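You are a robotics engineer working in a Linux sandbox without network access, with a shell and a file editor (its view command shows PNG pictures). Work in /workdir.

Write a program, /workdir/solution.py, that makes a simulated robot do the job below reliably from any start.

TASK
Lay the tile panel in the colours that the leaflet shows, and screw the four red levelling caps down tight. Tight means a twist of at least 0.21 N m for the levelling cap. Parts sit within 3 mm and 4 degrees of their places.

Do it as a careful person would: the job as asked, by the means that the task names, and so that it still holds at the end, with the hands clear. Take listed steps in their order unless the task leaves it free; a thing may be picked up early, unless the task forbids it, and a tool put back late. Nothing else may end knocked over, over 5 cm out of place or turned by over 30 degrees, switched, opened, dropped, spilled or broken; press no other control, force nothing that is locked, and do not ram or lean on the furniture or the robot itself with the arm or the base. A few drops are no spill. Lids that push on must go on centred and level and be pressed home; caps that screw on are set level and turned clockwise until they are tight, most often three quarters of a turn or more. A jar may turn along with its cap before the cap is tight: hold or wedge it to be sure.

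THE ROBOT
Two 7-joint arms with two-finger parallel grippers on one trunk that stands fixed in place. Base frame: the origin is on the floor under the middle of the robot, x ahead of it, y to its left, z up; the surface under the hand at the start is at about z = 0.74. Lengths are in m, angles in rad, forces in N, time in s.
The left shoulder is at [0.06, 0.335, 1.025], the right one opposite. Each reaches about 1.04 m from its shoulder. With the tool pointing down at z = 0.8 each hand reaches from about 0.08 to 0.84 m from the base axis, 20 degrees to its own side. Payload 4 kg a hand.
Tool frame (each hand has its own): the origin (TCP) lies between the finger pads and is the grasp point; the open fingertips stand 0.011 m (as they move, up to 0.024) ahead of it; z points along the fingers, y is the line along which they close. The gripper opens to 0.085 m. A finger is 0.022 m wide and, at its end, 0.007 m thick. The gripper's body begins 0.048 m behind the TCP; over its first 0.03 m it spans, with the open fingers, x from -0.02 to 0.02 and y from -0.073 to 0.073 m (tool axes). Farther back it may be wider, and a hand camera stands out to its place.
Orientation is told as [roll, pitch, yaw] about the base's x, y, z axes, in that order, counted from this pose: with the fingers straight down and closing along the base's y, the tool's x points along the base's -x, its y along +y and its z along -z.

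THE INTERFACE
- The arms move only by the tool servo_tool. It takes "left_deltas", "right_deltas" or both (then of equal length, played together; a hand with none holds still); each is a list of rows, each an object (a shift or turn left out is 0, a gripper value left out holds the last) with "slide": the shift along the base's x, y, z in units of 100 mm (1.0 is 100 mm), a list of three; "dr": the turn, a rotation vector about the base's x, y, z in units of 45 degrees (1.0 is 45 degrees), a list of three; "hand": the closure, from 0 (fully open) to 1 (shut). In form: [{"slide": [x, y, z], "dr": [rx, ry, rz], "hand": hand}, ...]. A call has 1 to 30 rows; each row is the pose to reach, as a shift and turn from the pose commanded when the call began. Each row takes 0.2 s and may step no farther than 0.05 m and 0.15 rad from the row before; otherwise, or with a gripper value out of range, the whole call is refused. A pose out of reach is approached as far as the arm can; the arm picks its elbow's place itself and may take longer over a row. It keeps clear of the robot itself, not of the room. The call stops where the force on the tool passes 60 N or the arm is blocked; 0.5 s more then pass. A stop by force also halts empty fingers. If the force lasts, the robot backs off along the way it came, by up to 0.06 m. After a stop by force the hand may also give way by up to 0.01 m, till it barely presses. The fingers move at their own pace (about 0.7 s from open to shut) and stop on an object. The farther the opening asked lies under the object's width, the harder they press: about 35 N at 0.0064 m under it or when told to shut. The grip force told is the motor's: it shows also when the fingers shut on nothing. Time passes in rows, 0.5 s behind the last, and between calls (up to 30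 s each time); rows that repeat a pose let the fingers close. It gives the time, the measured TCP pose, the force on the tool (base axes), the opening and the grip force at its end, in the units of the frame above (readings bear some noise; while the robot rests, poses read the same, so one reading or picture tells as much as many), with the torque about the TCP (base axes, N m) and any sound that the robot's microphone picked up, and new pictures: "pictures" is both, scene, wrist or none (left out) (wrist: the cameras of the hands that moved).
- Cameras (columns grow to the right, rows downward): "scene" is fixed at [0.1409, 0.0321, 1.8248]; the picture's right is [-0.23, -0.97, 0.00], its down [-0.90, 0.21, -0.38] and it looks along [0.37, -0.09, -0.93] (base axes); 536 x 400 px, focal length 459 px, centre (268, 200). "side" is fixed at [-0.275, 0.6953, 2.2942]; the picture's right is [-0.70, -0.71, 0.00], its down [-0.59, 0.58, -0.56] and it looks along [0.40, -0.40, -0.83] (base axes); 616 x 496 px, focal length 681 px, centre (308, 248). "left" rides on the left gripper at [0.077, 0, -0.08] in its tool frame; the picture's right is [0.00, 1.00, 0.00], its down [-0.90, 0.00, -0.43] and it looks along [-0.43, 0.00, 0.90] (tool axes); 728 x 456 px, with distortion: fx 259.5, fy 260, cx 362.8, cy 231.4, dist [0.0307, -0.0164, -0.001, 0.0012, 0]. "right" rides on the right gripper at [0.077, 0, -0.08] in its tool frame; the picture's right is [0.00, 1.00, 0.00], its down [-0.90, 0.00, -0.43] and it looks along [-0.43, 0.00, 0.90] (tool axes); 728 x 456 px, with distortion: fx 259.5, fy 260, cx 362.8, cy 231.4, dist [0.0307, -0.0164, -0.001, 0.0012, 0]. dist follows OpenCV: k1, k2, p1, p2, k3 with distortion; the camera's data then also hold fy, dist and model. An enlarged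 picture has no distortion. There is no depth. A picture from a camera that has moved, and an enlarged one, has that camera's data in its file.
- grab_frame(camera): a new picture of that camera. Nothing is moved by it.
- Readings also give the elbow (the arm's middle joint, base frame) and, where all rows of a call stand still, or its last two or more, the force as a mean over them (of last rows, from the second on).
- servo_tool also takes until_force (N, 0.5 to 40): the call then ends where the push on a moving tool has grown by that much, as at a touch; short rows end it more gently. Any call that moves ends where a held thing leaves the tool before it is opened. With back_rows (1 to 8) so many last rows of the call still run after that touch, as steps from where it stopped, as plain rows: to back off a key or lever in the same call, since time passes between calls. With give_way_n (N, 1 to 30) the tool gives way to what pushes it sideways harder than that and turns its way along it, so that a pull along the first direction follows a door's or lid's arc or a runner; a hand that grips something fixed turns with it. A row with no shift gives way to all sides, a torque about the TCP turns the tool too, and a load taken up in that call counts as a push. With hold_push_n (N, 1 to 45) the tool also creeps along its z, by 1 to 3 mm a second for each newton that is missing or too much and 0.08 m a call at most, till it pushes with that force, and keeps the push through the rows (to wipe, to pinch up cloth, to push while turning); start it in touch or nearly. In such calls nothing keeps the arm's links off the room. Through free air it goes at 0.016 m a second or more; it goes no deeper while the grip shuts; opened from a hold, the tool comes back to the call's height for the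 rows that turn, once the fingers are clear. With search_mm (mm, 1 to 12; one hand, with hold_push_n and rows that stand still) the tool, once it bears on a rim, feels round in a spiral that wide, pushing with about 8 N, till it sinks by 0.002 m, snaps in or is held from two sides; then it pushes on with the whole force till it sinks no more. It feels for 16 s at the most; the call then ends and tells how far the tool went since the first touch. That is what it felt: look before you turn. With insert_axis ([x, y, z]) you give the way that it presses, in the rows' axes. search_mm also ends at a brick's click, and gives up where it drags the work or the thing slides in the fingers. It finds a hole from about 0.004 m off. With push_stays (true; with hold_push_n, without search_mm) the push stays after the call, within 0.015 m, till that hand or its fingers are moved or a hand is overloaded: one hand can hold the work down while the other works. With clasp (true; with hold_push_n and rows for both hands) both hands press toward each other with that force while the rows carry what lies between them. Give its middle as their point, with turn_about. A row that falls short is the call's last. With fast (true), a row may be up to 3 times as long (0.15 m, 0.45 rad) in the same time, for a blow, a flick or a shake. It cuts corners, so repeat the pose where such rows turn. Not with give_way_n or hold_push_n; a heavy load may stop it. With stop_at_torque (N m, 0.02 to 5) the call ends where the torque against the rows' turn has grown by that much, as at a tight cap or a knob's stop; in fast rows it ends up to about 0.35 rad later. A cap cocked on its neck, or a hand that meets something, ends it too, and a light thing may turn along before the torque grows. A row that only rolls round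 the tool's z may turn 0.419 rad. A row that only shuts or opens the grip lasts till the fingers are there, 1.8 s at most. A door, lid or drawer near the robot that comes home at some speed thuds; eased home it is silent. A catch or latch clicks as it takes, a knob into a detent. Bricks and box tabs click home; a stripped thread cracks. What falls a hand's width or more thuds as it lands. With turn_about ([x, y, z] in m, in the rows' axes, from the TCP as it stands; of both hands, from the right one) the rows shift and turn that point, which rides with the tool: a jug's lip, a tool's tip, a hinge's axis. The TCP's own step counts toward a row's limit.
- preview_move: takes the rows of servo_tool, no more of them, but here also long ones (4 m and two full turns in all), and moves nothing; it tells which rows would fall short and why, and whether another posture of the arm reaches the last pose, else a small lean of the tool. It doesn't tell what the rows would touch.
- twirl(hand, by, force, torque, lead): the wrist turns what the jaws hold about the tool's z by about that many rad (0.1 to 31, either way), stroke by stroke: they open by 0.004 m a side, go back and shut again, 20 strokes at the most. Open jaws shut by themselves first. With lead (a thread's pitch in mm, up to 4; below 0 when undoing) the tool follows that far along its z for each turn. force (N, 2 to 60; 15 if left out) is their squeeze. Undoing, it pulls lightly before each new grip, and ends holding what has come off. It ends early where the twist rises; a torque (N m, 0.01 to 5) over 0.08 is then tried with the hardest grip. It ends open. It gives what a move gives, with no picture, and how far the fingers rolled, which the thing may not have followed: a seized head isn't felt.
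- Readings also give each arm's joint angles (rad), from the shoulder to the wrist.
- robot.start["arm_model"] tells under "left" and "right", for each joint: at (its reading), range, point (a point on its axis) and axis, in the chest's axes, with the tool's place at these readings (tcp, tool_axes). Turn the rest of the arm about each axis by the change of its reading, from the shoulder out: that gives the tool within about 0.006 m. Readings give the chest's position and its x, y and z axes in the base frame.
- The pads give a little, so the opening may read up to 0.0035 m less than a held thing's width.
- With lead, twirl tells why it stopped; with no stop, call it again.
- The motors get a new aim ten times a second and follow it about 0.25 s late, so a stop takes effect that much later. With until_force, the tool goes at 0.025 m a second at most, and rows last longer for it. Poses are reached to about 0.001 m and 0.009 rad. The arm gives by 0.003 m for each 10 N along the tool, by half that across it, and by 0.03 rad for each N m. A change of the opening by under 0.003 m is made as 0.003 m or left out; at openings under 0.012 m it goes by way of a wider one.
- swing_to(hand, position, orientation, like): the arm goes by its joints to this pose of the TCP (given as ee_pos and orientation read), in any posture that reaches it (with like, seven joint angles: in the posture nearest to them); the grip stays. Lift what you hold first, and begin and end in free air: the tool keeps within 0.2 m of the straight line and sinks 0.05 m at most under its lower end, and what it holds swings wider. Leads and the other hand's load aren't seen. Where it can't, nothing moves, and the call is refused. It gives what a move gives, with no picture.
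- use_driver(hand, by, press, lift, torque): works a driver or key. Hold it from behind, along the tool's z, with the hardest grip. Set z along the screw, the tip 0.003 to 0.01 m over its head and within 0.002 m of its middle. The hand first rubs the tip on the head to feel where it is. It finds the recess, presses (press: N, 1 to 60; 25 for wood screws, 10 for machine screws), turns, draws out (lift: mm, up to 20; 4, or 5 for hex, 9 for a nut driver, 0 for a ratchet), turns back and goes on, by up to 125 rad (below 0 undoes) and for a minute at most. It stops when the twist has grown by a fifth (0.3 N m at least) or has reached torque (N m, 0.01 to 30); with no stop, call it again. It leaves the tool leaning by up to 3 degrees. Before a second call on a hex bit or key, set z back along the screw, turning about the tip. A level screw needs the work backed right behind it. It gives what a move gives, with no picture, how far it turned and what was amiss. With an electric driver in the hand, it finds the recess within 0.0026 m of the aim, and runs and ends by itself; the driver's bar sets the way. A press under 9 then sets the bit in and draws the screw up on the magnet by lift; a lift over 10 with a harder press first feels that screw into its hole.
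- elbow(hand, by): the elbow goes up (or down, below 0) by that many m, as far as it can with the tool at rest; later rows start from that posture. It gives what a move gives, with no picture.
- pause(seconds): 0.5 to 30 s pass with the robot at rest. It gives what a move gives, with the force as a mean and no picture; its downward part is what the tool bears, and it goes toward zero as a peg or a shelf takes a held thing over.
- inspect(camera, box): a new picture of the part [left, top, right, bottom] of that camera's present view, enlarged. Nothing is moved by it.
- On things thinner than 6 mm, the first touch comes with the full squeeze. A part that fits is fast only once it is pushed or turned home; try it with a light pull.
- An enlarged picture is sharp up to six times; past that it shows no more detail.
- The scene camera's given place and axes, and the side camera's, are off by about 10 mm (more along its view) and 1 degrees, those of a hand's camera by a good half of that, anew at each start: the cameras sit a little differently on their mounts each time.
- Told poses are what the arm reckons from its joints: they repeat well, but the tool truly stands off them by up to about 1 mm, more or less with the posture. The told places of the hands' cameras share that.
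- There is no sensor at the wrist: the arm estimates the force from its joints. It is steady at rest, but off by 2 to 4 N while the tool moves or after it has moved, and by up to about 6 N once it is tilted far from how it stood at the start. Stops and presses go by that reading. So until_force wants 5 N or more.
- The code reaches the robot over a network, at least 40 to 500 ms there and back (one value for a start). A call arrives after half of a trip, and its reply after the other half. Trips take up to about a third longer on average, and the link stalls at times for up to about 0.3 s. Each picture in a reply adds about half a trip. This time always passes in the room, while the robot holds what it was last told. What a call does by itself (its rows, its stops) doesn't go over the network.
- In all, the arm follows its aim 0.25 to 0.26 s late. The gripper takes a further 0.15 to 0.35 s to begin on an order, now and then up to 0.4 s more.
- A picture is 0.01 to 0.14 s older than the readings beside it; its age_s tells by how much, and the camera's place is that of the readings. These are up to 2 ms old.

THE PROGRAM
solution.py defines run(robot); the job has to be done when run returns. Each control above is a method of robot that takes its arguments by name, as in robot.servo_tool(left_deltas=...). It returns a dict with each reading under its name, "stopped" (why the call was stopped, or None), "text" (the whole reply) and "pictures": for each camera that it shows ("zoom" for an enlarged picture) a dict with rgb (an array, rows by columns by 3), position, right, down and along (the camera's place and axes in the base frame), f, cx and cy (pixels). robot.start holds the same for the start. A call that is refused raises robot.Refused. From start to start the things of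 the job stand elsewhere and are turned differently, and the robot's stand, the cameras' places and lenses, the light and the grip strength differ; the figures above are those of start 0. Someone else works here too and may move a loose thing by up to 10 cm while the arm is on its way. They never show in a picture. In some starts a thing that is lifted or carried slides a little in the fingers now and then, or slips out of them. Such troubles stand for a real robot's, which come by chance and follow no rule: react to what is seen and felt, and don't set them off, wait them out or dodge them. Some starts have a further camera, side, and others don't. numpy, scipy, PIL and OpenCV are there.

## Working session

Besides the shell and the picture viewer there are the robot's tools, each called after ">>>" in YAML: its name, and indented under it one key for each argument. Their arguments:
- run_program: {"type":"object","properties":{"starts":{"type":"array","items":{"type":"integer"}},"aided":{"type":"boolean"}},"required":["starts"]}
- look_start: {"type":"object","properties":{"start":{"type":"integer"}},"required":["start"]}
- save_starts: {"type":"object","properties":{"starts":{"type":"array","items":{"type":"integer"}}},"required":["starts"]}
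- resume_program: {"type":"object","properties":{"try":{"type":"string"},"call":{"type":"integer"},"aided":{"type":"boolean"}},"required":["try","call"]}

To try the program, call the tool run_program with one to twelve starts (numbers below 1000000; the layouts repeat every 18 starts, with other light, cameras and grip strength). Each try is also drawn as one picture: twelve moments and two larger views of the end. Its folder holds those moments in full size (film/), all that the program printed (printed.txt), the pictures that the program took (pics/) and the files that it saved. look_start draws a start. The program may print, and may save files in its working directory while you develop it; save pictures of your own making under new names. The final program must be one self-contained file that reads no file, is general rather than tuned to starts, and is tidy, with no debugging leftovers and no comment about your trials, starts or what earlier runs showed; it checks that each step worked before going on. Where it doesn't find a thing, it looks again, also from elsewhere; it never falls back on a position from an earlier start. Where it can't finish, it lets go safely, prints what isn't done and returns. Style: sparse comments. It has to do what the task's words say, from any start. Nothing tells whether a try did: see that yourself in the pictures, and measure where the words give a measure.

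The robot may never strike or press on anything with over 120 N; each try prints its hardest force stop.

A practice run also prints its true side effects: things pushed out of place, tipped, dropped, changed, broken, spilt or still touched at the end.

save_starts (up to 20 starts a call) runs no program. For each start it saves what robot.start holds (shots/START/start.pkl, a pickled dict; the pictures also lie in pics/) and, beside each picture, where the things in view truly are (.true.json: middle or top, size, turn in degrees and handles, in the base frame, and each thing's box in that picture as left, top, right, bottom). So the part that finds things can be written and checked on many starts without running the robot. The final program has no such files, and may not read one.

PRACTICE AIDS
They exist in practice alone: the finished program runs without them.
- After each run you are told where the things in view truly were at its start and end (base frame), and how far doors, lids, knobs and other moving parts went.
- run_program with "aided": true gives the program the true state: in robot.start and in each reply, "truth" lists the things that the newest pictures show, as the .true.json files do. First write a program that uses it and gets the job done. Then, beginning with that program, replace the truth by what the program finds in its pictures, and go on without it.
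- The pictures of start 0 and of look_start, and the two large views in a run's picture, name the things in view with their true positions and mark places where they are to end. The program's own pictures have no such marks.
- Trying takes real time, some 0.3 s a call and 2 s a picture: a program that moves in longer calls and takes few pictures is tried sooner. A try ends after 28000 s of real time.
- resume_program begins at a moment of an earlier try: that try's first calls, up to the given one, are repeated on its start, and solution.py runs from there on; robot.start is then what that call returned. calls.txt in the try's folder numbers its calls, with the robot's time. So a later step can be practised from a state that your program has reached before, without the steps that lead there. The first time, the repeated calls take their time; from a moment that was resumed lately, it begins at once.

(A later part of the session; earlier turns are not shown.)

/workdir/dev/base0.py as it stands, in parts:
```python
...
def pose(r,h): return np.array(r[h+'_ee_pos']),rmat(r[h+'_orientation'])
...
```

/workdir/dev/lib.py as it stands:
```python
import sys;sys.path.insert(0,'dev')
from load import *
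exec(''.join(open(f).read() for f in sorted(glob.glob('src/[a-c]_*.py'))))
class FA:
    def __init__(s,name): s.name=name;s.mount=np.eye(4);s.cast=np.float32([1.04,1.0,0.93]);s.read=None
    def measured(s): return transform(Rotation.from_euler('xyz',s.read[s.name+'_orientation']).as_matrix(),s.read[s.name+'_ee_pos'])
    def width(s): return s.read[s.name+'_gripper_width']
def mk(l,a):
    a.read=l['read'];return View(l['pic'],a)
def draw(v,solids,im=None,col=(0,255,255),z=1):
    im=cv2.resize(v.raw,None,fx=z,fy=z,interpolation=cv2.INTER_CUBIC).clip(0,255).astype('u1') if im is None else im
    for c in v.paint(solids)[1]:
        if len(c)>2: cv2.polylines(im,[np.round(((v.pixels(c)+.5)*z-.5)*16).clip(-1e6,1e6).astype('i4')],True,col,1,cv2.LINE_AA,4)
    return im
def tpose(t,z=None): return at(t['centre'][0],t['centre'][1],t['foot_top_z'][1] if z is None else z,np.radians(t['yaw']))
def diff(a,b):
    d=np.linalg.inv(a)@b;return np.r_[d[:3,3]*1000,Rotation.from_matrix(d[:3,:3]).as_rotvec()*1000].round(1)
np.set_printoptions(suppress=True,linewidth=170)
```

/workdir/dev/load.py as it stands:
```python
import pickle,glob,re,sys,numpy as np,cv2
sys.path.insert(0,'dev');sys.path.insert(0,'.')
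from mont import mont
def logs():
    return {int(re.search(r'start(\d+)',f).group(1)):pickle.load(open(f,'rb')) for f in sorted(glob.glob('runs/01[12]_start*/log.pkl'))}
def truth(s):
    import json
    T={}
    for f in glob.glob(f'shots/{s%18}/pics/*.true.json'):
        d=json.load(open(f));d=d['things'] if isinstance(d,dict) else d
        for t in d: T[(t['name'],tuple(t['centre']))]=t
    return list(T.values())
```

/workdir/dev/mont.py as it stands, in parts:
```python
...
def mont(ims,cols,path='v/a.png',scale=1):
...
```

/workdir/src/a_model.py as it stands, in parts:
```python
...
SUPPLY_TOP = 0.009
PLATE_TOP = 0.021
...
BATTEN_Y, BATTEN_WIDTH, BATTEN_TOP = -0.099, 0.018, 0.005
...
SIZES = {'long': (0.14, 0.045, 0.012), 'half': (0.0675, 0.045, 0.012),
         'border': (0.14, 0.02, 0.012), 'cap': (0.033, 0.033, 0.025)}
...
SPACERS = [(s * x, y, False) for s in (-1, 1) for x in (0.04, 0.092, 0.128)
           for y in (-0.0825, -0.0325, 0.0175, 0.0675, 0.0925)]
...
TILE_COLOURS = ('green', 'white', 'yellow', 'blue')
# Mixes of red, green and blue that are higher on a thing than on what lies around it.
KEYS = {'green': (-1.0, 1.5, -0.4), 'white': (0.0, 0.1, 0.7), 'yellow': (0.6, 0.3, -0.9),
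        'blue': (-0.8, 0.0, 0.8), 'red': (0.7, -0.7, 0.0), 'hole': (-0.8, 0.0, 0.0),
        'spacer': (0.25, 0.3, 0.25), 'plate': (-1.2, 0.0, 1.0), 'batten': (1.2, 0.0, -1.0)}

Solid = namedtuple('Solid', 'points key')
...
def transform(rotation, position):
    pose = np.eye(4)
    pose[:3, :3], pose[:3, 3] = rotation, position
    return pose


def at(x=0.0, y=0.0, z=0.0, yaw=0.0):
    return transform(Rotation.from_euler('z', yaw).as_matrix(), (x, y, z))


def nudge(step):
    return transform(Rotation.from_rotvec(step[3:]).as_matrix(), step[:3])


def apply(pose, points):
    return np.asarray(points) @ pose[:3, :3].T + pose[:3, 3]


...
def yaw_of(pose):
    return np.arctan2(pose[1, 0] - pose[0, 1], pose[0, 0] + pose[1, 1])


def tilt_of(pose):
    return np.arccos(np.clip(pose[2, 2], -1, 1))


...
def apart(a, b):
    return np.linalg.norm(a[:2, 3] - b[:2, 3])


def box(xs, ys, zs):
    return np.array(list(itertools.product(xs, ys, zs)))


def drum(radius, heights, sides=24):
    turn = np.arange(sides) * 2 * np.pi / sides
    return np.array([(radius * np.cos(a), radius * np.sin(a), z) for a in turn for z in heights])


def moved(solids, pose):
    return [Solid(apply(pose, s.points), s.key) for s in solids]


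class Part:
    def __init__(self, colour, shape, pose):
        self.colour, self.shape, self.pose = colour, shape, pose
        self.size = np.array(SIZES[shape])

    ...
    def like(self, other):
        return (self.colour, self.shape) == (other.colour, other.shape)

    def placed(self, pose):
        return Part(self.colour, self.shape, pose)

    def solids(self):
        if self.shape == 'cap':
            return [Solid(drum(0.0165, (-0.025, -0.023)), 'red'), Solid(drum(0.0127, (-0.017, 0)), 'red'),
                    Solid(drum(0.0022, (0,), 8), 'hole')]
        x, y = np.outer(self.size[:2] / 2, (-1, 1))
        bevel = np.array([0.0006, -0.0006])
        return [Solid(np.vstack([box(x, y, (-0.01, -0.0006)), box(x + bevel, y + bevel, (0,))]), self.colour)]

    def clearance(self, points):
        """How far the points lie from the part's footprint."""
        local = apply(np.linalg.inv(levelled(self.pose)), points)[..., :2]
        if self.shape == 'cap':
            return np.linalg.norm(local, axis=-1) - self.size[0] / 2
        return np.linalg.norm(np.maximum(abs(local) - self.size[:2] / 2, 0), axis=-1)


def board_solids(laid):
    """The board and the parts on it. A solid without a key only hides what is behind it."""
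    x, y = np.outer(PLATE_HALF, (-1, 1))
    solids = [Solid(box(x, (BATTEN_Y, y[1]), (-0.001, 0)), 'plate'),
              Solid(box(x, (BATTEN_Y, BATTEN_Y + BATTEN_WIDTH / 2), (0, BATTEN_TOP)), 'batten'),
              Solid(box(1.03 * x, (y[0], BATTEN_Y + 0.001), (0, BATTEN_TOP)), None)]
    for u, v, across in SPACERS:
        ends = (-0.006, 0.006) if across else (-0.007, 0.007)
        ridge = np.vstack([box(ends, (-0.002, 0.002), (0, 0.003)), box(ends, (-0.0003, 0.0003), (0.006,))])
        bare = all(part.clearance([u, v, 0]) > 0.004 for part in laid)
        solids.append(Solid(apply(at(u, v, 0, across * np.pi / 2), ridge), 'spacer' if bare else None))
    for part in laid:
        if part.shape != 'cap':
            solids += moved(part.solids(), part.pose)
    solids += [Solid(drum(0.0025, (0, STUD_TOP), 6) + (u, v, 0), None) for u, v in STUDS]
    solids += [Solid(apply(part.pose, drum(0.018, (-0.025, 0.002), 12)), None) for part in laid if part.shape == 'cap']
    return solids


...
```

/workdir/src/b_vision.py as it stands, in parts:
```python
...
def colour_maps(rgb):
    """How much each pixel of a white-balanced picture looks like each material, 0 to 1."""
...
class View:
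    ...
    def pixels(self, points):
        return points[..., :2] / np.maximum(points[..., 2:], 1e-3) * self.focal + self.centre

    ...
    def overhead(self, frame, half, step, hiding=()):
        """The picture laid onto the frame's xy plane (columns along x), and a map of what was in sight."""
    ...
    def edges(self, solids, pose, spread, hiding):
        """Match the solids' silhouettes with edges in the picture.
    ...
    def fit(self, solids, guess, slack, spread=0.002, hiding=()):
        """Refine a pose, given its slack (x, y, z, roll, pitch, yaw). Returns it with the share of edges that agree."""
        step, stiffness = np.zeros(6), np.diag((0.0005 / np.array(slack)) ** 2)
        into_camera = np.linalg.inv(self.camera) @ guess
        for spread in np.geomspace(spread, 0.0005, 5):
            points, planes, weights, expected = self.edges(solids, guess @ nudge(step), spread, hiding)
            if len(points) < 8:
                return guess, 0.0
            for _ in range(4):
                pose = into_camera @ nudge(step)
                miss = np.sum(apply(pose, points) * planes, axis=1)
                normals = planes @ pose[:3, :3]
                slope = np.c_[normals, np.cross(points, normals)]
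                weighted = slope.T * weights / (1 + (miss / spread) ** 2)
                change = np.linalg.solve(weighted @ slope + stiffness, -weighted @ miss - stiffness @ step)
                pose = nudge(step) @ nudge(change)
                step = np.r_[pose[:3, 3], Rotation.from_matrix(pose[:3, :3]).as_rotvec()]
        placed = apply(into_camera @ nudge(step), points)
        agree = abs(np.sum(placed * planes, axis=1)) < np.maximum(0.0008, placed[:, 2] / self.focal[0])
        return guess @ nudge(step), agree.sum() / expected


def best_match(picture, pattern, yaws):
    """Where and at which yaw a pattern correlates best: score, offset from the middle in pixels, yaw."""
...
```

View /workdir/v/a.png

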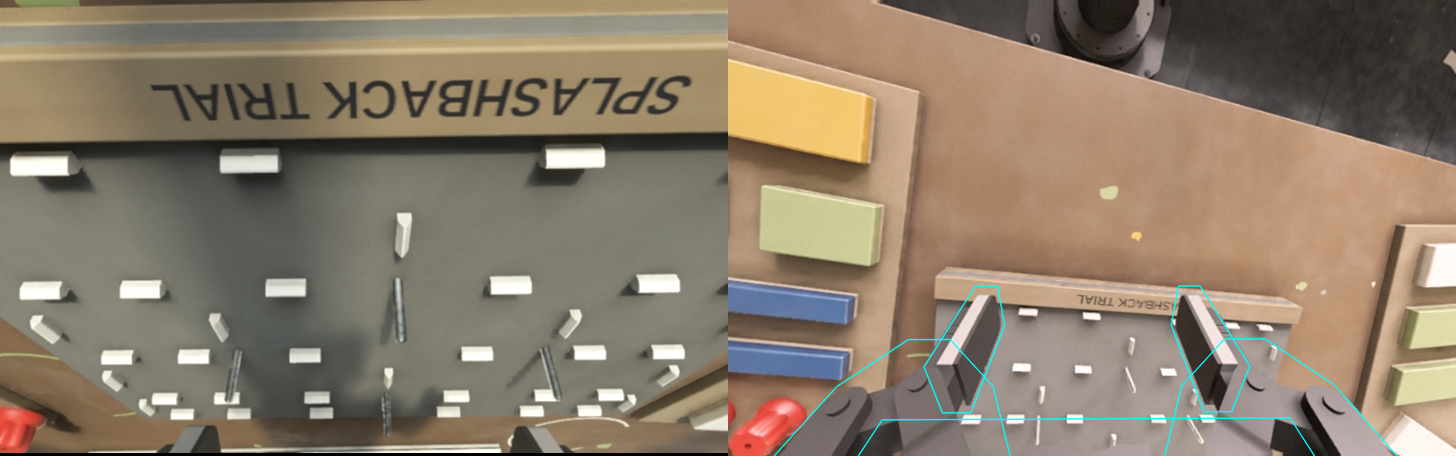

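```bash
cd /workdir; python3 - <<'EOF'
s=open('src/a_model.py').read()
old=s[s.index("    solids = [Solid(box(x, (BATTEN_Y, y[1])"):s.index("    for u, v, across in SPACERS:\n        ends")]
s=s.replace(old,"""    solids = [Solid(bevelled(x, (BATTEN_Y, y[1] + 0.0007), 0.009, 0.0012), 'plate'),
              Solid(box(1.02 * x, (y[0], y[0] + BATTEN_WIDTH), (-0.009, BATTEN_TOP)), None)]
""")
s=s.replace("""def drum(""","""def bevelled(xs, ys, depth, bevel):
    inward = np.array([bevel, -bevel])
    return np.vstack([box(xs, ys, (-depth, -bevel)), box(xs + inward, ys + inward, (0,))])


def drum(""")
old=s[s.index("        x, y = np.outer(self.size[:2] / 2, (-1, 1))"):s.index("    def clearance")]
s=s.replace(old,"""        return [Solid(bevelled(*np.outer(self.size[:2] / 2, (-1, 1)), 0.01, 0.0006), self.colour)]

""")
s=s.replace(", 'batten': (1.2, 0.0, -1.0)}","}")
open('src/a_model.py','w').write(s)
EOF
cat > src/c_find.py <<'EOF'
def tile_pattern(shape, step):
    half = np.array(SIZES[shape][:2]) / 2
    xs, ys = (np.arange(-round(h / step), round(h / step) + 1) * step for h in half + 0.008)
    outside = np.maximum(abs(xs) - half[0], abs(ys[:, None]) - half[1])
    inner, ring = outside < 0, outside > 0.001
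    return (inner / inner.sum() - ring / ring.sum()).astype(np.float32)


def fit_part(view, part, levels, hiding=()):
    """Fit a part near its rough pose: lying flat at one of the levels if that explains the picture, else freely."""
    solids, camera = part.solids(), view.camera[:3, 3]
    spin = 1e-4 if part.shape == 'cap' else 0.1
    free, share = part.pose, 0.0
    for spread in (0.005, 0.002):
        free, share = view.fit(solids, free, (0.01, 0.01, 0.01, 0.2, 0.2, spin), spread, hiding)
    best = (share - 0.1, free, share)
    for level in levels:
        top = level + part.size[2]
        if abs(top - free[2, 3]) < 0.012:
            along = camera + (free[:3, 3] - camera) * (top - camera[2]) / (free[2, 3] - camera[2])
            flat, share = view.fit(solids, at(*along, yaw_of(free)), (0.005, 0.005, 2e-4, 0.001, 0.001, spin), 0.0015, hiding)
            best = max(best, (share - 15 * abs(top - free[2, 3]) * 0.15 / (camera[2] - top) ** 1 * 0.5, flat, share), key=lambda b: b[0])
    return part.placed(best[1]), best[2]


def find_parts(view, table, hiding=()):
    """The tiles and caps that lie about in a picture."""
    height = view.camera[2, 3] - table
    step, half = height / 220, min(0.45, 1.6 * height)
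    frame = at(*view.camera[:2, 3], table + 0.019, yaw_of(view.hand))
    rgb, seen = view.overhead(frame, (half, half), step, hiding)
    maps, levels = colour_maps(rgb), (table, table + SUPPLY_TOP)
    margin, parts = int(0.1 / step), []
    for colour in TILE_COLOURS + ('red',):
        mask = cv2.morphologyEx((maps[colour] > 0.5).astype(np.uint8), cv2.MORPH_OPEN, np.ones((int(0.009 / step),) * 2))
        count, labels, stats, _ = cv2.connectedComponentsWithStats(mask)
        for index in range(1, count):
            left, top, wide, high, area = stats[index]
            if not 0.0005 < area * step ** 2 < 0.025:
                continue
            own = cv2.dilate((labels == index).astype(np.uint8), np.ones((5, 5))) > 0
            layer = np.pad((2 * maps[colour] * own - 1) * seen, margin)
            layer = layer[top:top + high + 2 * margin, left:left + wide + 2 * margin].astype(np.float32)
            middle = frame @ at(*(np.array([left + (wide - 1) / 2, top + (high - 1) / 2]) - (len(seen) - 1) / 2) * step)
            xs, ys = ((np.arange(n) - (n - 1) / 2) * step for n in layer.shape[::-1])
            grid = apply(middle, np.stack(np.broadcast_arrays(xs, ys[:, None], 0.0), -1))
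            whole = seen[own].all()
            for shape in {'red': ['cap'], 'blue': ['border']}.get(colour, ['long', 'half'][:1 + whole]):
                while (layer > 0).sum() * step ** 2 > 0.55 * SIZES[shape][0] * SIZES[shape][1]:
                    part = match_part(view, Part(colour, shape, middle), layer, step)
                    if part is None:
                        break
                    layer[part.placed(along_sight(view, part.pose, middle[2, 3] + 0.008 * (shape == 'cap'))).clearance(grid) < 0.008] = -1
                    part, share = fit_part(view, part, levels, hiding)
                    if share > 0.55:
                        part.share = share
                        parts.append(part)
    return parts


def along_sight(view, pose, z):
    """The pose slid along the camera's line of sight to the given height."""
    camera = view.camera[:3, 3]
    return transform(pose[:3, :3], camera + (pose[:3, 3] - camera) * (z - camera[2]) / (pose[2, 3] - camera[2]))


def match_part(view, part, layer, step):
    """The part's rough pose in an overhead colour layer centred on part.pose, or None."""
    if part.shape == 'cap':
        size = int(0.03 / step) | 1
        disc = cv2.getStructuringElement(cv2.MORPH_ELLIPSE, (size, size)).astype(np.float32)
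        smooth = cv2.GaussianBlur(layer, (0, 0), 0.004 / step)
        score, offset, _ = best_match(smooth, disc / disc.sum(), [0])
        middle = along_sight(view, part.pose @ at(*offset * step), part.pose[2, 3] + 0.002)
        return part.placed(middle @ at(z=0.0125)) if score > 0.3 else None
    score, offset, yaw = best_match(layer, tile_pattern(part.shape, step), np.radians(np.arange(0, 180, 3)))
    return part.placed(part.pose @ at(*offset * step, 0, yaw)) if score > 1.1 else None


EOF
cat > dev/t6.py <<'EOF'
from lib import *
import time
CAL=pickle.load(open('dev/cal.pkl','rb'));LL=logs()
def tp(t):
    n=t['name'].split();sh={'wall':'long','half':'half','border':'border','cap':'cap'}.get(n[1])
    if sh is None or n[0] in('long','small','tile'): return None
    p=Part('red' if sh=='cap' else n[0],sh,tpose(t));p.tilt=t['tilt'];return p
tags=sys.argv[1].split(',');E=[]
for s,L in LL.items():
    T=[p for p in map(tp,truth(s)) if p];got=set();msg=[];t0=time.time()
    for l in L:
        if l['tag'].split()[0] not in tags or (s,l['hand']) not in CAL: continue
        a=FA(l['hand']);a.mount,a.cast,B=CAL[s,a.name];v=mk(l,a);P=find_parts(v,B[2,3]-PLATE_TOP)
        if 'near' in tags and not any(apart(p.pose,v.hand)<0.01 for p in P): msg.append('MISS '+l['tag'])
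        for p in P:
            j=min(range(len(T)),key=lambda j:apart(T[j].pose,p.pose)+(not T[j].like(p)));d=apart(T[j].pose,p.pose)+(not T[j].like(p))
            if d>0.015: msg.append(f'FALSE {p} {p.pose[:3,3].round(3)} q{p.share:.2f}');continue
            got.add(j);dz=(p.pose[2,3]-T[j].pose[2,3])*1000;tl=np.degrees(tilt_of(p.pose))
            if 'near' in tags and apart(p.pose,v.hand)>0.01: continue
            E.append((p.shape=='cap',d*1000,abs(dz),tl,p.share))
            if d>0.004 or abs(dz)>3 or tl>1: msg.append(f'{p} d{d*1000:.1f} dz{dz:.1f} t{tl:.0f}/{T[j].tilt} q{p.share:.2f}')
    print(s,round(time.time()-t0,1),'' if 'near' in tags else [str(T[j]) for j in range(len(T)) if j not in got and (s,'left' if T[j].pose[1,3]>0 else 'right') in CAL],msg)
E=np.array(E)
for c in(0,1): print(np.percentile(E[E[:,0]==c,1:],[5,50,95],axis=0).round(2).T.tolist())
EOF
python3 dev/t6.py side; python3 dev/t6.py near
```

```text
108 2.3 [] ['FALSE white long tile [ 0.808 -0.211  0.76 ] q0.95', 'yellow long tile d5.0 dz-6.5 t7/0 q1.00', 'levelling cap d2.6 dz-9.7 t0/0 q1.00', 'white long tile d4.7 dz-1.6 t14/0 q1.00']
109 1.7 ['green half tile'] ['yellow long tile d2.1 dz-3.8 t13/0 q0.92', 'levelling cap d2.6 dz-8.5 t0/0 q1.00', 'white long tile d3.2 dz-1.0 t13/0 q0.99']
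110 1.7 ['green half tile', 'levelling cap'] ['yellow long tile d4.4 dz-5.5 t17/0 q1.00', 'blue border tile d0.5 dz-8.6 t0/0 q1.00', 'blue border tile d2.6 dz-8.6 t0/0 q0.93', 'levelling cap d2.3 dz-8.6 t0/0 q0.93', 'levelling cap d2.3 dz-8.6 t0/0 q1.00', 'green long tile d3.9 dz-8.5 t0/0 q1.00', 'green long tile d3.6 dz-8.5 t0/0 q0.99', 'white long tile d8.2 dz-8.5 t0/0 q1.00', 'white long tile d4.1 dz-1.4 t14/0 q1.00']
111 2.0 ['green half tile', 'levelling cap'] ['yellow long tile d1.5 dz-9.0 t0/0 q1.00', 'blue border tile d2.8 dz-9.0 t0/0 q0.96', 'blue border tile d4.2 dz-9.0 t0/0 q0.97', 'levelling cap d4.1 dz-9.0 t0/0 q0.97', 'green long tile d4.7 dz-8.8 t0/0 q1.00', 'green long tile d4.1 dz-8.8 t0/0 q1.00', 'FALSE white long tile [0.901 0.23  0.761] q0.60', 'white long tile d9.3 dz-8.8 t0/0 q0.97', 'white long tile d4.5 dz-8.8 t0/0 q0.94']
112 0.9 [] []
113 2.1 ['green half tile', 'levelling cap'] ['yellow long tile d3.6 dz-5.2 t8/0 q1.00', 'blue border tile d0.7 dz-8.9 t0/0 q0.99', 'blue border tile d1.1 dz-3.5 t16/0 q1.00', 'levelling cap d3.1 dz-8.9 t0/0 q0.97', 'green long tile d2.9 dz-8.5 t0/0 q0.98', 'FALSE white long tile [0.878 0.204 0.761] q0.89']
114 2.1 [] ['FALSE white long tile [ 0.905 -0.227  0.762] q0.92', 'yellow long tile d2.8 dz-8.8 t0/0 q0.99', 'blue border tile d1.6 dz-8.8 t0/0 q0.95', 'blue border tile d1.4 dz-5.0 t15/0 q1.00', 'levelling cap d9.4 dz-4.2 t22/30 q1.00', 'levelling cap d2.6 dz-8.8 t0/0 q1.00']
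115 1.8 ['green half tile', 'levelling cap'] ['yellow long tile d0.8 dz-4.2 t13/0 q0.98', 'blue border tile d0.4 dz-6.6 t12/0 q1.00', 'blue border tile d3.5 dz-9.8 t0/0 q1.00', 'levelling cap d4.7 dz-9.8 t0/0 q1.00', 'green long tile d5.3 dz-8.8 t0/0 q1.00', 'green long tile d4.8 dz-8.8 t0/0 q0.97', 'white long tile d5.0 dz-8.8 t0/0 q1.00']
116 2.5 [] ['green half tile d4.7 dz-6.3 t13/0 q1.00', 'white half tile d4.2 dz-5.1 t12/0 q1.00', 'yellow long tile d3.4 dz-4.9 t8/0 q0.95', 'blue border tile d1.3 dz-1.7 t11/0 q1.00', 'levelling cap d1.7 dz-9.0 t0/0 q0.96', 'white long tile d5.7 dz-8.1 t13/0 q1.00']
117 1.3 [] ['green long tile d1.9 dz-3.8 t10/0 q0.99', 'white long tile d3.2 dz-2.8 t14/0 q1.00']
118 2.0 ['green half tile', 'levelling cap'] ['yellow long tile d4.6 dz-6.1 t10/0 q1.00', 'blue border tile d0.9 dz-8.6 t0/0 q1.00', 'levelling cap d2.5 dz-8.6 t0/0 q1.00', 'levelling cap d2.1 dz-8.6 t0/0 q1.00', 'green long tile d5.0 dz-8.4 t0/0 q1.00', 'green long tile d5.0 dz-8.4 t0/0 q1.00', 'white long tile d9.7 dz-8.5 t10/0 q0.96']
119 2.0 [] ['white half tile d2.8 dz-8.8 t0/0 q1.00', 'yellow long tile d3.6 dz-8.3 t8/0 q1.00', 'blue border tile d4.7 dz-8.8 t0/0 q1.00', 'blue border tile d0.9 dz-4.9 t15/0 q1.00', 'levelling cap d3.3 dz-8.8 t0/0 q1.00']
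120 2.3 [] ['yellow long tile d1.3 dz0.0 t2/0 q0.99', 'blue border tile d4.0 dz-8.6 t0/0 q0.94', 'blue border tile d1.5 dz-3.1 t12/0 q1.00', 'levelling cap d5.3 dz-8.6 t0/0 q1.00']
121 1.9 ['green half tile', 'levelling cap', 'levelling cap'] ['yellow long tile d0.4 dz-9.8 t4/0 q1.00', 'blue border tile d3.2 dz-9.1 t0/0 q0.97', 'blue border tile d4.4 dz-9.1 t0/0 q1.00', 'levelling cap d5.4 dz-9.1 t0/0 q0.94', 'green long tile d3.2 dz-7.8 t0/0 q1.00', 'FALSE white long tile [0.94  0.264 0.764] q0.67', 'white long tile d3.4 dz-7.8 t0/0 q1.00']
123 1.8 ['yellow long tile', 'green half tile'] ['blue border tile d1.7 dz-2.1 t16/0 q1.00', 'levelling cap d4.1 dz-8.5 t0/0 q1.00', 'green long tile d3.7 dz-8.9 t0/0 q0.99', 'white long tile d5.2 dz-8.9 t0/0 q1.00']
125 0.9 [] []
[[0.51, 1.58, 5.04], [0.09, 0.83, 9.03], [0.0, 0.0, 13.8], [0.95, 1.0, 1.0]]
[[0.37, 1.78, 5.22], [0.02, 0.53, 9.05], [0.0, 0.0, 0.0], [0.94, 0.97, 1.0]]
108 0.0  []
109 0.0  []
110 0.0  []
111 0.0  []
112 1.7  []
113 7.3  []
114 8.6  ['FALSE green half tile [0.691 0.303 0.752] q0.77', 'FALSE white half tile [0.699 0.37  0.761] q0.76', 'MISS near cap', 'yellow long tile d1.2 dz-4.5 t3/0 q0.98']
115 6.0  ['yellow long tile d0.5 dz-5.9 t4/0 q0.99']
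116 7.5  ['yellow long tile d0.6 dz-5.2 t4/0 q1.00']
117 2.3  ['FALSE white half tile [0.547 0.318 0.761] q0.76']
118 7.0  ['yellow long tile d1.5 dz-3.3 t0/0 q0.97']
119 7.3  []
120 7.7  ['yellow long tile d1.5 dz-4.9 t3/0 q1.00', 'blue border tile d1.9 dz-8.6 t0/0 q0.94']
121 6.2  ['yellow long tile d0.7 dz-6.0 t4/0 q1.00']
123 6.6  ['yellow long tile d1.2 dz-8.5 t0/0 q0.89', 'white half tile d2.7 dz-1.2 t5/0 q1.00']
125 2.1  []
[[0.27, 0.93, 2.48], [0.03, 0.28, 5.92], [0.0, 0.0, 3.66], [0.93, 0.99, 1.0]]
[[0.42, 0.87, 1.33], [0.04, 0.31, 0.45], [0.0, 0.0, 0.0], [0.77, 0.85, 0.89]]
```

```bash
cd /workdir; cat > dev/t7.py <<'EOF'
from lib import *
exec(open('dev/t6.py').read().split('tags=')[0])
ims=[]
def crop(v,p,z=4,pad=14):
    im=draw(v,[],z=z);im2=draw(v,moved(p.solids(),p.pose),z=z);px=v.pixels(apply(np.linalg.inv(v.camera)@p.pose,p.solids()[0].points))
    x0,y0=((px.min(0)-pad)*z).clip(0).astype(int);x1,y1=((px.max(0)+pad)*z).astype(int)
    return im[y0:y1,x0:x1][:760,:360],im2[y0:y1,x0:x1][:760,:360]
for s,h,tag,col in((116,'right','near yellow','yellow'),(110,'right','side','yellow')):
    a=FA(h);a.mount,a.cast,B=CAL[s,h];v=mk([l for l in LL[s] if l['hand']==h and l['tag']==tag][0],a)
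    p=[p for p in map(tp,truth(s)) if p and p.colour==col][0];p.pose,q=v.fit(p.solids(),p.pose,(.002,.002,1e-4,1e-4,1e-4,.02));ims+=crop(v,p,3 if 'near' in tag else 5)
D=[pickle.load(open(f,'rb')) for f in sorted(glob.glob('runs/004_start0/p0*.pkl'))]
mont(ims,4)
EOF
python3 dev/t7.py
```

```text
(no output)
```

View /workdir/v/a.png

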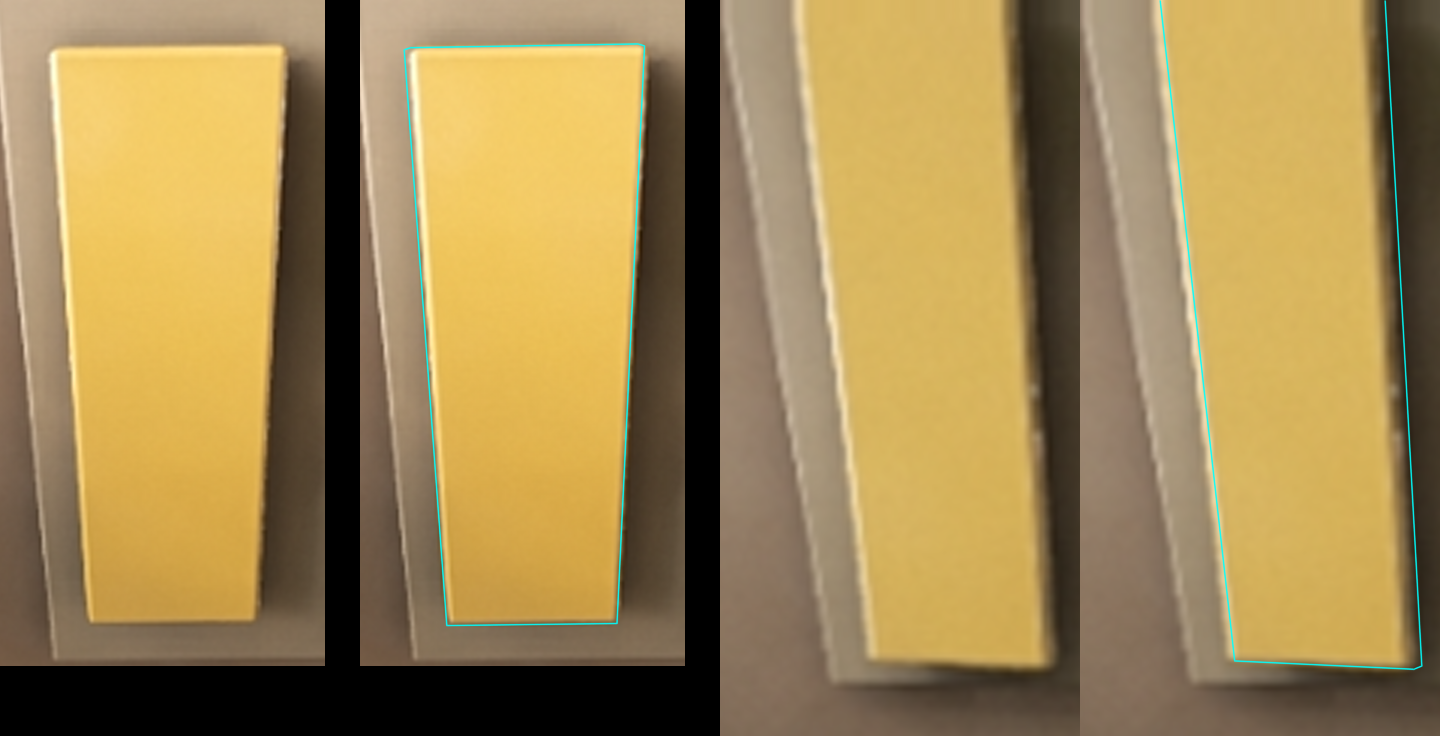

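```bash
cd /workdir; cat > dev/t8.py <<'EOF'
from lib import *
exec(open('dev/t6.py').read().split('tags=')[0])
from collections import defaultdict
for keys in ({},{'green':(-0.7,1.5,-0.4),'yellow':(0.7,0.5,-0.5),'blue':(-0.8,0,1.0),'red':(0.9,-0.5,-0.1)},{'green':(-0.4,1.3,-0.3),'yellow':(0.6,0.5,-0.3),'blue':(-0.7,0,1.1),'white':(0.1,0.2,0.5),'red':(0.8,-0.3,-0.5)}):
  KEYS.update(keys);S=defaultdict(list)
  for (s,h),(m,c,B) in CAL.items():
    a=FA(h);a.mount,a.cast=m,c;T=[p for p in map(tp,truth(s)) if p]
    for l in LL[s]:
        if l['hand']!=h or not l['tag'].startswith('near'): continue
        v=mk(l,a);p=min(T,key=lambda p:apart(p.pose,v.hand))
        if p.tilt: continue
        g=at(*p.pose[:2,3],p.pose[2,3]+B[2,3]-0.761,yaw_of(v.hand));so=p.solids()
        b,q=v.fit(so,g,(.003,.003,1e-5,1e-5,1e-5,.02),0.003)
        pts,pl,w,n=v.edges(so,b,0.001,());ic=np.linalg.inv(v.camera)@b;m_=np.sum(apply(ic,pts)*pl,1);N=pl@ic[:3,:3]
        if p.shape=='cap':
            r=np.hypot(*pts[:,:2].T);off=-m_/np.sum(N[:,:2]*pts[:,:2]/r[:,None],1)*1000
            S['cap'].append([np.median(off[x]) if x.any() else 0 for x in(r>0.015,(r<0.015)&(r>0.005),r<0.005)]+[q]);continue
        o=[]
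        for ax,sg in((1,1),(1,-1),(0,1),(0,-1)):
            sel=(abs(N[:,ax])>abs(N[:,1-ax]))&(pts[:,ax]*sg>0);o.append(np.median(-m_[sel]/N[sel,ax])*sg*1000)
        S[p.colour+p.shape].append([o[0]+o[1],o[2]+o[3]])
  print(keys)
  for k,x in S.items(): print('  ',k,len(x),np.percentile(x,[0,50,100],axis=0).T.round(2).tolist())
EOF
python3 dev/t8.py
```

```text
{}
   whitelong 12 [[-0.52, -0.21, 0.26], [-1.22, -0.76, 0.04]]
   greenlong 12 [[-0.75, -0.44, -0.11], [-1.8, -1.11, -0.54]]
   cap 6 [[-0.06, 0.05, 0.08], [-0.89, -0.74, -0.59], [-0.12, -0.02, 0.11], [0.76, 0.85, 0.89]]
   yellowlong 9 [[-1.91, -1.27, -0.46], [-2.79, -0.81, -0.35]]
   blueborder 9 [[-0.75, -0.52, -0.24], [-1.5, -1.11, -0.16]]
   whitehalf 9 [[-0.4, -0.18, -0.03], [-2.93, -0.85, -0.62]]
{'green': (-0.7, 1.5, -0.4), 'yellow': (0.7, 0.5, -0.5), 'blue': (-0.8, 0, 1.0), 'red': (0.9, -0.5, -0.1)}
   whitelong 12 [[-0.52, -0.21, 0.26], [-1.22, -0.76, 0.04]]
   greenlong 12 [[-0.66, -0.32, 0.38], [-1.96, -1.16, -0.67]]
   cap 6 [[-0.12, 0.07, 0.13], [-0.94, -0.75, -0.5], [-0.11, -0.02, 0.11], [0.74, 0.84, 0.87]]
   yellowlong 9 [[-0.59, -0.31, -0.18], [-1.37, -1.07, -0.52]]
   blueborder 9 [[-0.56, -0.35, -0.13], [-1.51, -1.15, -0.24]]
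   whitehalf 9 [[-0.4, -0.18, -0.03], [-2.93, -0.85, -0.62]]
{'green': (-0.4, 1.3, -0.3), 'yellow': (0.6, 0.5, -0.3), 'blue': (-0.7, 0, 1.1), 'white': (0.1, 0.2, 0.5), 'red': (0.8, -0.3, -0.5)}
   whitelong 12 [[-0.52, -0.21, 0.26], [-1.23, -0.76, 0.05]]
   greenlong 12 [[-0.64, -0.3, -0.02], [-1.9, -1.31, -0.69]]
   cap 6 [[-0.05, 0.05, 0.11], [-0.89, -0.73, -0.6], [-0.11, -0.03, 0.11], [0.74, 0.85, 0.89]]
   yellowlong 9 [[-0.54, -0.28, -0.16], [-1.36, -1.08, -0.53]]
   blueborder 9 [[-0.45, -0.23, -0.08], [-1.55, -1.25, -0.33]]
   whitehalf 9 [[-0.41, -0.17, -0.02], [-2.93, -0.84, -0.59]]
```

```bash
cd /workdir; python3 - <<'EOF'
s=open('src/a_model.py').read()
s=s.replace("""KEYS = {'green': (-1.0, 1.5, -0.4), 'white': (0.0, 0.1, 0.7), 'yellow': (0.6, 0.3, -0.9),
        'blue': (-0.8, 0.0, 0.8),""","""KEYS = {'green': (-0.7, 1.5, -0.4), 'white': (0.0, 0.1, 0.7), 'yellow': (0.7, 0.5, -0.5),
        'blue': (-0.8, 0.0, 1.0),""")
s=s.replace("drum(0.0127, (-0.017, 0))","drum(0.0121, (-0.017, 0))").replace("(-1, 1)), 0.01, 0.0006), self.colour)","(-1, 1)), 0.006, 0.0012), self.colour)")
s=s.replace("""    def __init__(self, colour, shape, pose):
        self.colour, self.shape, self.pose = colour, shape, pose""","""    def __init__(self, colour, shape, pose, share=0.0):
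        self.colour, self.shape, self.pose, self.share = colour, shape, pose, share""")
s=s.replace("""    def placed(self, pose):
        return Part(self.colour, self.shape, pose)""","""    def placed(self, pose, share=0.0):
        return Part(self.colour, self.shape, pose, share)""")
open('src/a_model.py','w').write(s)
s=open('src/b_vision.py').read()
s=s.replace("""        agree = abs(np.sum(placed * planes, axis=1)) < np.maximum(0.0008, placed[:, 2] / self.focal[0])
        return guess @ nudge(step), agree.sum() / expected""","""        miss = np.sum(placed * planes, axis=1) / np.maximum(0.0008, 1.1 * placed[:, 2] / self.focal[0])
        return guess @ nudge(step), np.exp(-miss ** 2).sum() / expected""")
open('src/b_vision.py','w').write(s)
EOF
cat > src/c_find.py <<'EOF'
def along_sight(view, pose, z):
    """The pose slid along the camera's line of sight to the given height."""
    camera = view.camera[:3, 3]
    return transform(pose[:3, :3], camera + (pose[:3, 3] - camera) * (z - camera[2]) / (pose[2, 3] - camera[2]))


def fit_part(view, part, levels, hiding=()):
    """Fit a part near its rough pose: flat on one of the levels if that explains the picture, else tilted."""
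    solids, is_cap = part.solids(), part.shape == 'cap'
    spin = 1e-4 if is_cap else 0.1
    to_middle = at(z=-part.size[2] / 2 * is_cap)
    fits = []
    for level in levels:
        top = level + part.size[2]
        guess = along_sight(view, part.pose @ to_middle, top + to_middle[2, 3]) @ np.linalg.inv(to_middle)
        fits.append(part.placed(*view.fit(solids, guess, (0.01, 0.01, 1e-4, 5e-4, 5e-4, spin), 0.004, hiding)))
    flat = max(fits, key=lambda fit: fit.share)
    if flat.share > 0.85:
        return flat
    leans = [(0, 0)] + is_cap * [(0.5 * np.cos(a), 0.5 * np.sin(a)) for a in np.arange(6) * np.pi / 3]
    for lean in leans:
        pose = flat.pose @ to_middle @ nudge([0, 0, 0, *lean, 0]) @ np.linalg.inv(to_middle)
        for spread in (0.004, 0.0015):
            pose, share = view.fit(solids, pose, (0.01, 0.01, 0.005, 0.2, 0.2, spin), spread, hiding)
        fits.append(part.placed(pose, share - 0.12))
    return max(fits, key=lambda fit: fit.share)


def match_part(part, layer, step):
    """A part's rough pose in an overhead colour layer that is centred on part.pose, or None."""
    half = part.size[:2] / 2
    xs, ys = (np.arange(-round(h / step), round(h / step) + 1) * step for h in half + 0.008)
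    if part.shape == 'cap':
        bump = np.exp(-(xs ** 2 + ys[:, None] ** 2) / 0.013 ** 2)
        score, offset, _ = best_match(layer, (bump / bump.sum()).astype(np.float32), [0])
        return part.placed(part.pose @ at(*offset * step, half[0] * 0.7)) if score > 0.3 else None
    outside = np.maximum(abs(xs) - half[0], abs(ys[:, None]) - half[1])
    inner, ring = outside < 0, outside > 0.001
    pattern = (inner / inner.sum() - ring / ring.sum()).astype(np.float32)
    score, offset, yaw = best_match(layer, pattern, np.radians(np.arange(0, 180, 3)))
    return part.placed(part.pose @ at(*offset * step, 0, yaw)) if score > 1.1 else None


def find_parts(view, table, hiding=()):
    """The tiles and caps that lie about in a picture."""
    height = view.camera[2, 3] - table
    step, half = height / 220, min(0.45, 1.6 * height)
    frame = at(*view.camera[:2, 3], table + 0.019, yaw_of(view.hand))
    rgb, seen = view.overhead(frame, (half, half), step, hiding)
    maps, levels = colour_maps(rgb), (table, table + SUPPLY_TOP)
    margin, parts = int(0.1 / step), []
    for colour in TILE_COLOURS + ('red',):
        mask = cv2.morphologyEx((maps[colour] > 0.5).astype(np.uint8), cv2.MORPH_OPEN, np.ones((int(0.009 / step) | 1,) * 2))
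        count, labels, stats, _ = cv2.connectedComponentsWithStats(mask)
        for index in range(1, count):
            left, top, wide, high, area = stats[index]
            if not 0.0005 < area * step ** 2 < 0.025:
                continue
            own = cv2.dilate((labels == index).astype(np.uint8), np.ones((5, 5))) > 0
            rim = (cv2.dilate(own.astype(np.uint8), np.ones((int(0.012 / step) | 1,) * 2)) > 0) & ~own
            if (maps['wood'] + maps['plate'])[rim].mean() < 0.4:
                continue
            layer = np.pad((2 * maps[colour] * own - 1) * seen, margin).astype(np.float32)
            layer = layer[top:top + high + 2 * margin, left:left + wide + 2 * margin]
            middle = frame @ at(*(np.array([left + (wide - 1) / 2, top + (high - 1) / 2]) - (len(seen) - 1) / 2) * step)
            xs, ys = ((np.arange(n) - (n - 1) / 2) * step for n in layer.shape[::-1])
            grid = apply(middle, np.stack(np.broadcast_arrays(xs, ys[:, None], 0.0), -1))
            shapes = {'red': ['cap'], 'blue': ['border']}.get(colour, ['long', 'half'] if seen[rim].all() else ['long'])
            for shape in shapes:
                while (layer > 0).sum() * step ** 2 > 0.55 * SIZES[shape][0] * SIZES[shape][1]:
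                    part = match_part(Part(colour, shape, middle), layer, step)
                    if part is None:
                        break
                    layer[part.clearance(grid) < 0.008] = -1
                    parts.append(fit_part(view, part, levels, hiding))
    return [part for part in parts if part.share > 0.5]


EOF
sed -i 's/if d>0.004 or abs(dz)>3 or tl>1:/if d>(0.003 if "near" in tags else 0.009) or (abs(dz)>3 and "near" in tags) or tl>1:/' dev/t6.py
python3 dev/t6.py side,mid; python3 dev/t6.py near
```

```text
108 4.7 [] ['FALSE white long tile [ 0.815 -0.211  0.751] q0.82', 'white long tile d3.2 dz-2.0 t7/0 q0.87', 'green long tile d11.5 dz-9.2 t0/0 q0.93', 'green long tile d12.0 dz-9.2 t0/0 q0.97', 'white long tile d11.7 dz-9.2 t0/0 q0.93', 'green half tile d2.2 dz-0.2 t8/0 q0.85', 'blue border tile d12.4 dz-9.7 t0/0 q0.96', 'blue border tile d12.0 dz-9.7 t0/0 q0.98', 'FALSE levelling cap [ 0.678 -0.39   0.764] q0.56', 'levelling cap d6.3 dz-2.7 t26/0 q0.84']
109 4.3 [] ['white long tile d1.6 dz-0.6 t6/0 q0.86', 'green long tile d13.3 dz-8.2 t0/0 q0.94', 'white long tile d9.3 dz-7.4 t6/0 q0.85', 'green half tile d9.2 dz-8.5 t0/0 q0.91', 'yellow long tile d10.0 dz-8.5 t0/0 q0.96', 'blue border tile d10.1 dz-8.5 t0/0 q0.97']
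110 4.2 [] ['white long tile d2.7 dz-1.9 t7/0 q0.87', 'FALSE green half tile [0.576 0.388 0.761] q0.81', 'FALSE green half tile [0.503 0.398 0.752] q0.76', 'white half tile d11.3 dz-8.6 t0/0 q0.86', 'yellow long tile d10.4 dz-8.6 t0/0 q0.97', 'levelling cap d9.4 dz-8.6 t0/0 q0.79']
111 3.5 [] ['green long tile d3.5 dz2.7 t6/0 q0.85', 'FALSE white long tile [0.898 0.231 0.761] q0.60', 'white long tile d3.5 dz2.1 t5/0 q0.85', 'green half tile d9.1 dz-9.0 t0/0 q0.93', 'white half tile d3.3 dz2.1 t5/0 q0.83', 'blue border tile d10.1 dz-9.0 t0/0 q0.95']
112 1.2 [] ['green long tile d11.0 dz-8.9 t0/0 q0.92', 'white long tile d11.9 dz-8.9 t0/0 q0.99']
113 3.9 [] ['FALSE white long tile [0.875 0.205 0.761] q0.84', 'FALSE green half tile [0.63  0.384 0.761] q0.90', 'green long tile d10.4 dz-8.6 t0/0 q0.88', 'green half tile d2.0 dz-0.4 t5/0 q0.87', 'white half tile d2.3 dz0.3 t5/0 q0.81', 'yellow long tile d13.1 dz-8.9 t0/0 q0.82']
114 4.1 [] ['FALSE white long tile [ 0.912 -0.228  0.752] q0.77', 'levelling cap d7.8 dz-10.1 t25/30 q0.77', 'white long tile d3.4 dz2.2 t7/0 q0.85', 'green half tile d4.1 dz-0.5 t4/0 q0.86', 'FALSE yellow half tile [ 0.513 -0.358  0.752] q0.79']
115 3.8 [] ['blue border tile d3.9 dz2.9 t6/0 q0.74', 'white long tile d3.9 dz3.5 t7/0 q0.85', 'green half tile d5.0 dz-7.3 t6/0 q0.86', 'white half tile d11.2 dz-9.8 t0/0 q0.92', 'FALSE white long tile [0.905 0.05  0.751] q0.65', 'yellow long tile d11.0 dz-9.8 t0/0 q0.90', 'levelling cap d5.6 dz0.9 t13/0 q0.85']
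116 4.6 [] ['yellow long tile d4.0 dz-2.9 t7/0 q0.87', 'FALSE white long tile [0.828 0.27  0.761] q0.52', 'white long tile d3.9 dz-7.2 t6/0 q0.87', 'green long tile d10.5 dz-9.2 t0/0 q0.82', 'green long tile d11.5 dz-9.2 t0/0 q0.92', 'FALSE white half tile [0.632 0.364 0.762] q0.65', 'white long tile d12.0 dz-9.2 t0/0 q0.93', 'green half tile d5.1 dz-8.8 t8/0 q0.84', 'white half tile d12.5 dz-10.0 t3/0 q0.86', 'levelling cap d2.4 dz-1.1 t29/0 q0.59']
117 2.1 [] ['FALSE white long tile [0.848 0.239 0.752] q0.54', 'white long tile d1.6 dz-2.2 t7/0 q0.86', 'FALSE white half tile [0.148 0.423 0.752] q0.51', 'white long tile d9.8 dz-8.9 t0/0 q0.96']
118 3.5 [] ['yellow long tile d3.2 dz-2.2 t6/0 q0.84', 'FALSE green half tile [0.505 0.371 0.762] q0.51', 'FALSE white half tile [0.65  0.381 0.753] q0.75', 'green half tile d6.8 dz-7.9 t8/0 q0.85', 'white half tile d8.0 dz-8.2 t6/0 q0.86', 'yellow long tile d13.9 dz-9.5 t5/0 q0.87']
119 3.3 [] ['white long tile d0.7 dz0.4 t7/0 q0.87', 'green long tile d11.4 dz-8.9 t0/0 q0.90', 'green long tile d10.9 dz-8.9 t0/0 q0.91', 'white long tile d11.3 dz-8.9 t0/0 q0.98', 'green half tile d9.7 dz-8.8 t0/0 q0.85', 'FALSE yellow half tile [ 0.455 -0.365  0.761] q0.77']
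120 3.4 [] ['green long tile d2.7 dz2.5 t6/0 q0.86', 'white long tile d5.6 dz3.2 t4/0 q0.83', 'FALSE white half tile [0.146 0.425 0.752] q0.51', 'FALSE green half tile [0.677 0.393 0.754] q0.59', 'FALSE green half tile [0.605 0.371 0.761] q0.76', 'blue border tile d9.3 dz-8.6 t0/0 q0.96', 'blue border tile d9.6 dz-8.6 t0/0 q0.94']
121 3.0 [] ['blue border tile d6.2 dz-9.9 t10/0 q0.87', 'FALSE white long tile [0.943 0.264 0.762] q0.59', 'white long tile d2.7 dz2.9 t6/0 q0.86', 'FALSE green half tile [0.67  0.383 0.754] q0.78', 'FALSE green half tile [0.577 0.388 0.762] q0.99', 'FALSE white half tile [0.505 0.384 0.762] q0.98']
123 3.3 [] ['white long tile d2.4 dz2.3 t7/0 q0.85', 'FALSE green half tile [0.679 0.363 0.761] q0.79', 'FALSE green half tile [0.611 0.389 0.752] q0.74', 'green half tile d5.8 dz-5.8 t6/0 q0.84', 'white half tile d1.3 dz1.4 t4/0 q0.84', 'FALSE white long tile [0.906 0.027 0.752] q0.68', 'blue border tile d9.9 dz-8.5 t0/0 q0.74']
125 1.4 [] ['white long tile d1.6 dz1.5 t8/0 q0.87']
[[0.57, 2.24, 11.53], [0.08, 0.62, 9.18], [0.0, 0.0, 6.78], [0.83, 0.94, 0.99]]
[[0.37, 1.44, 7.14], [0.01, 0.44, 9.06], [0.0, 0.0, 0.0], [0.72, 0.88, 0.95]]
108 0.0  []
109 0.0  []
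110 0.0  []
111 0.0  []
112 2.0  []
113 9.6  []
114 11.3  ['FALSE green half tile [0.682 0.302 0.761] q0.73', 'FALSE white half tile [0.713 0.379 0.751] q0.58', 'levelling cap d7.1 dz-11.2 t30/30 q0.74']
115 8.1  []
116 11.1  []
117 2.7  []
118 12.7  ['FALSE green long tile [0.493 0.432 0.749] q0.82']
119 11.6  ['FALSE green long tile [0.624 0.282 0.763] q0.62']
120 12.2  []
121 10.7  []
123 11.0  ['white half tile d1.6 dz-0.8 t2/0 q0.85']
125 2.8  []
[[0.34, 1.06, 2.1], [0.04, 0.22, 0.79], [0.0, 0.0, 0.0], [0.89, 0.96, 0.98]]
[[0.37, 1.01, 5.43], [0.04, 0.43, 8.0], [0.0, 0.0, 20.68], [0.75, 0.81, 0.86]]
```

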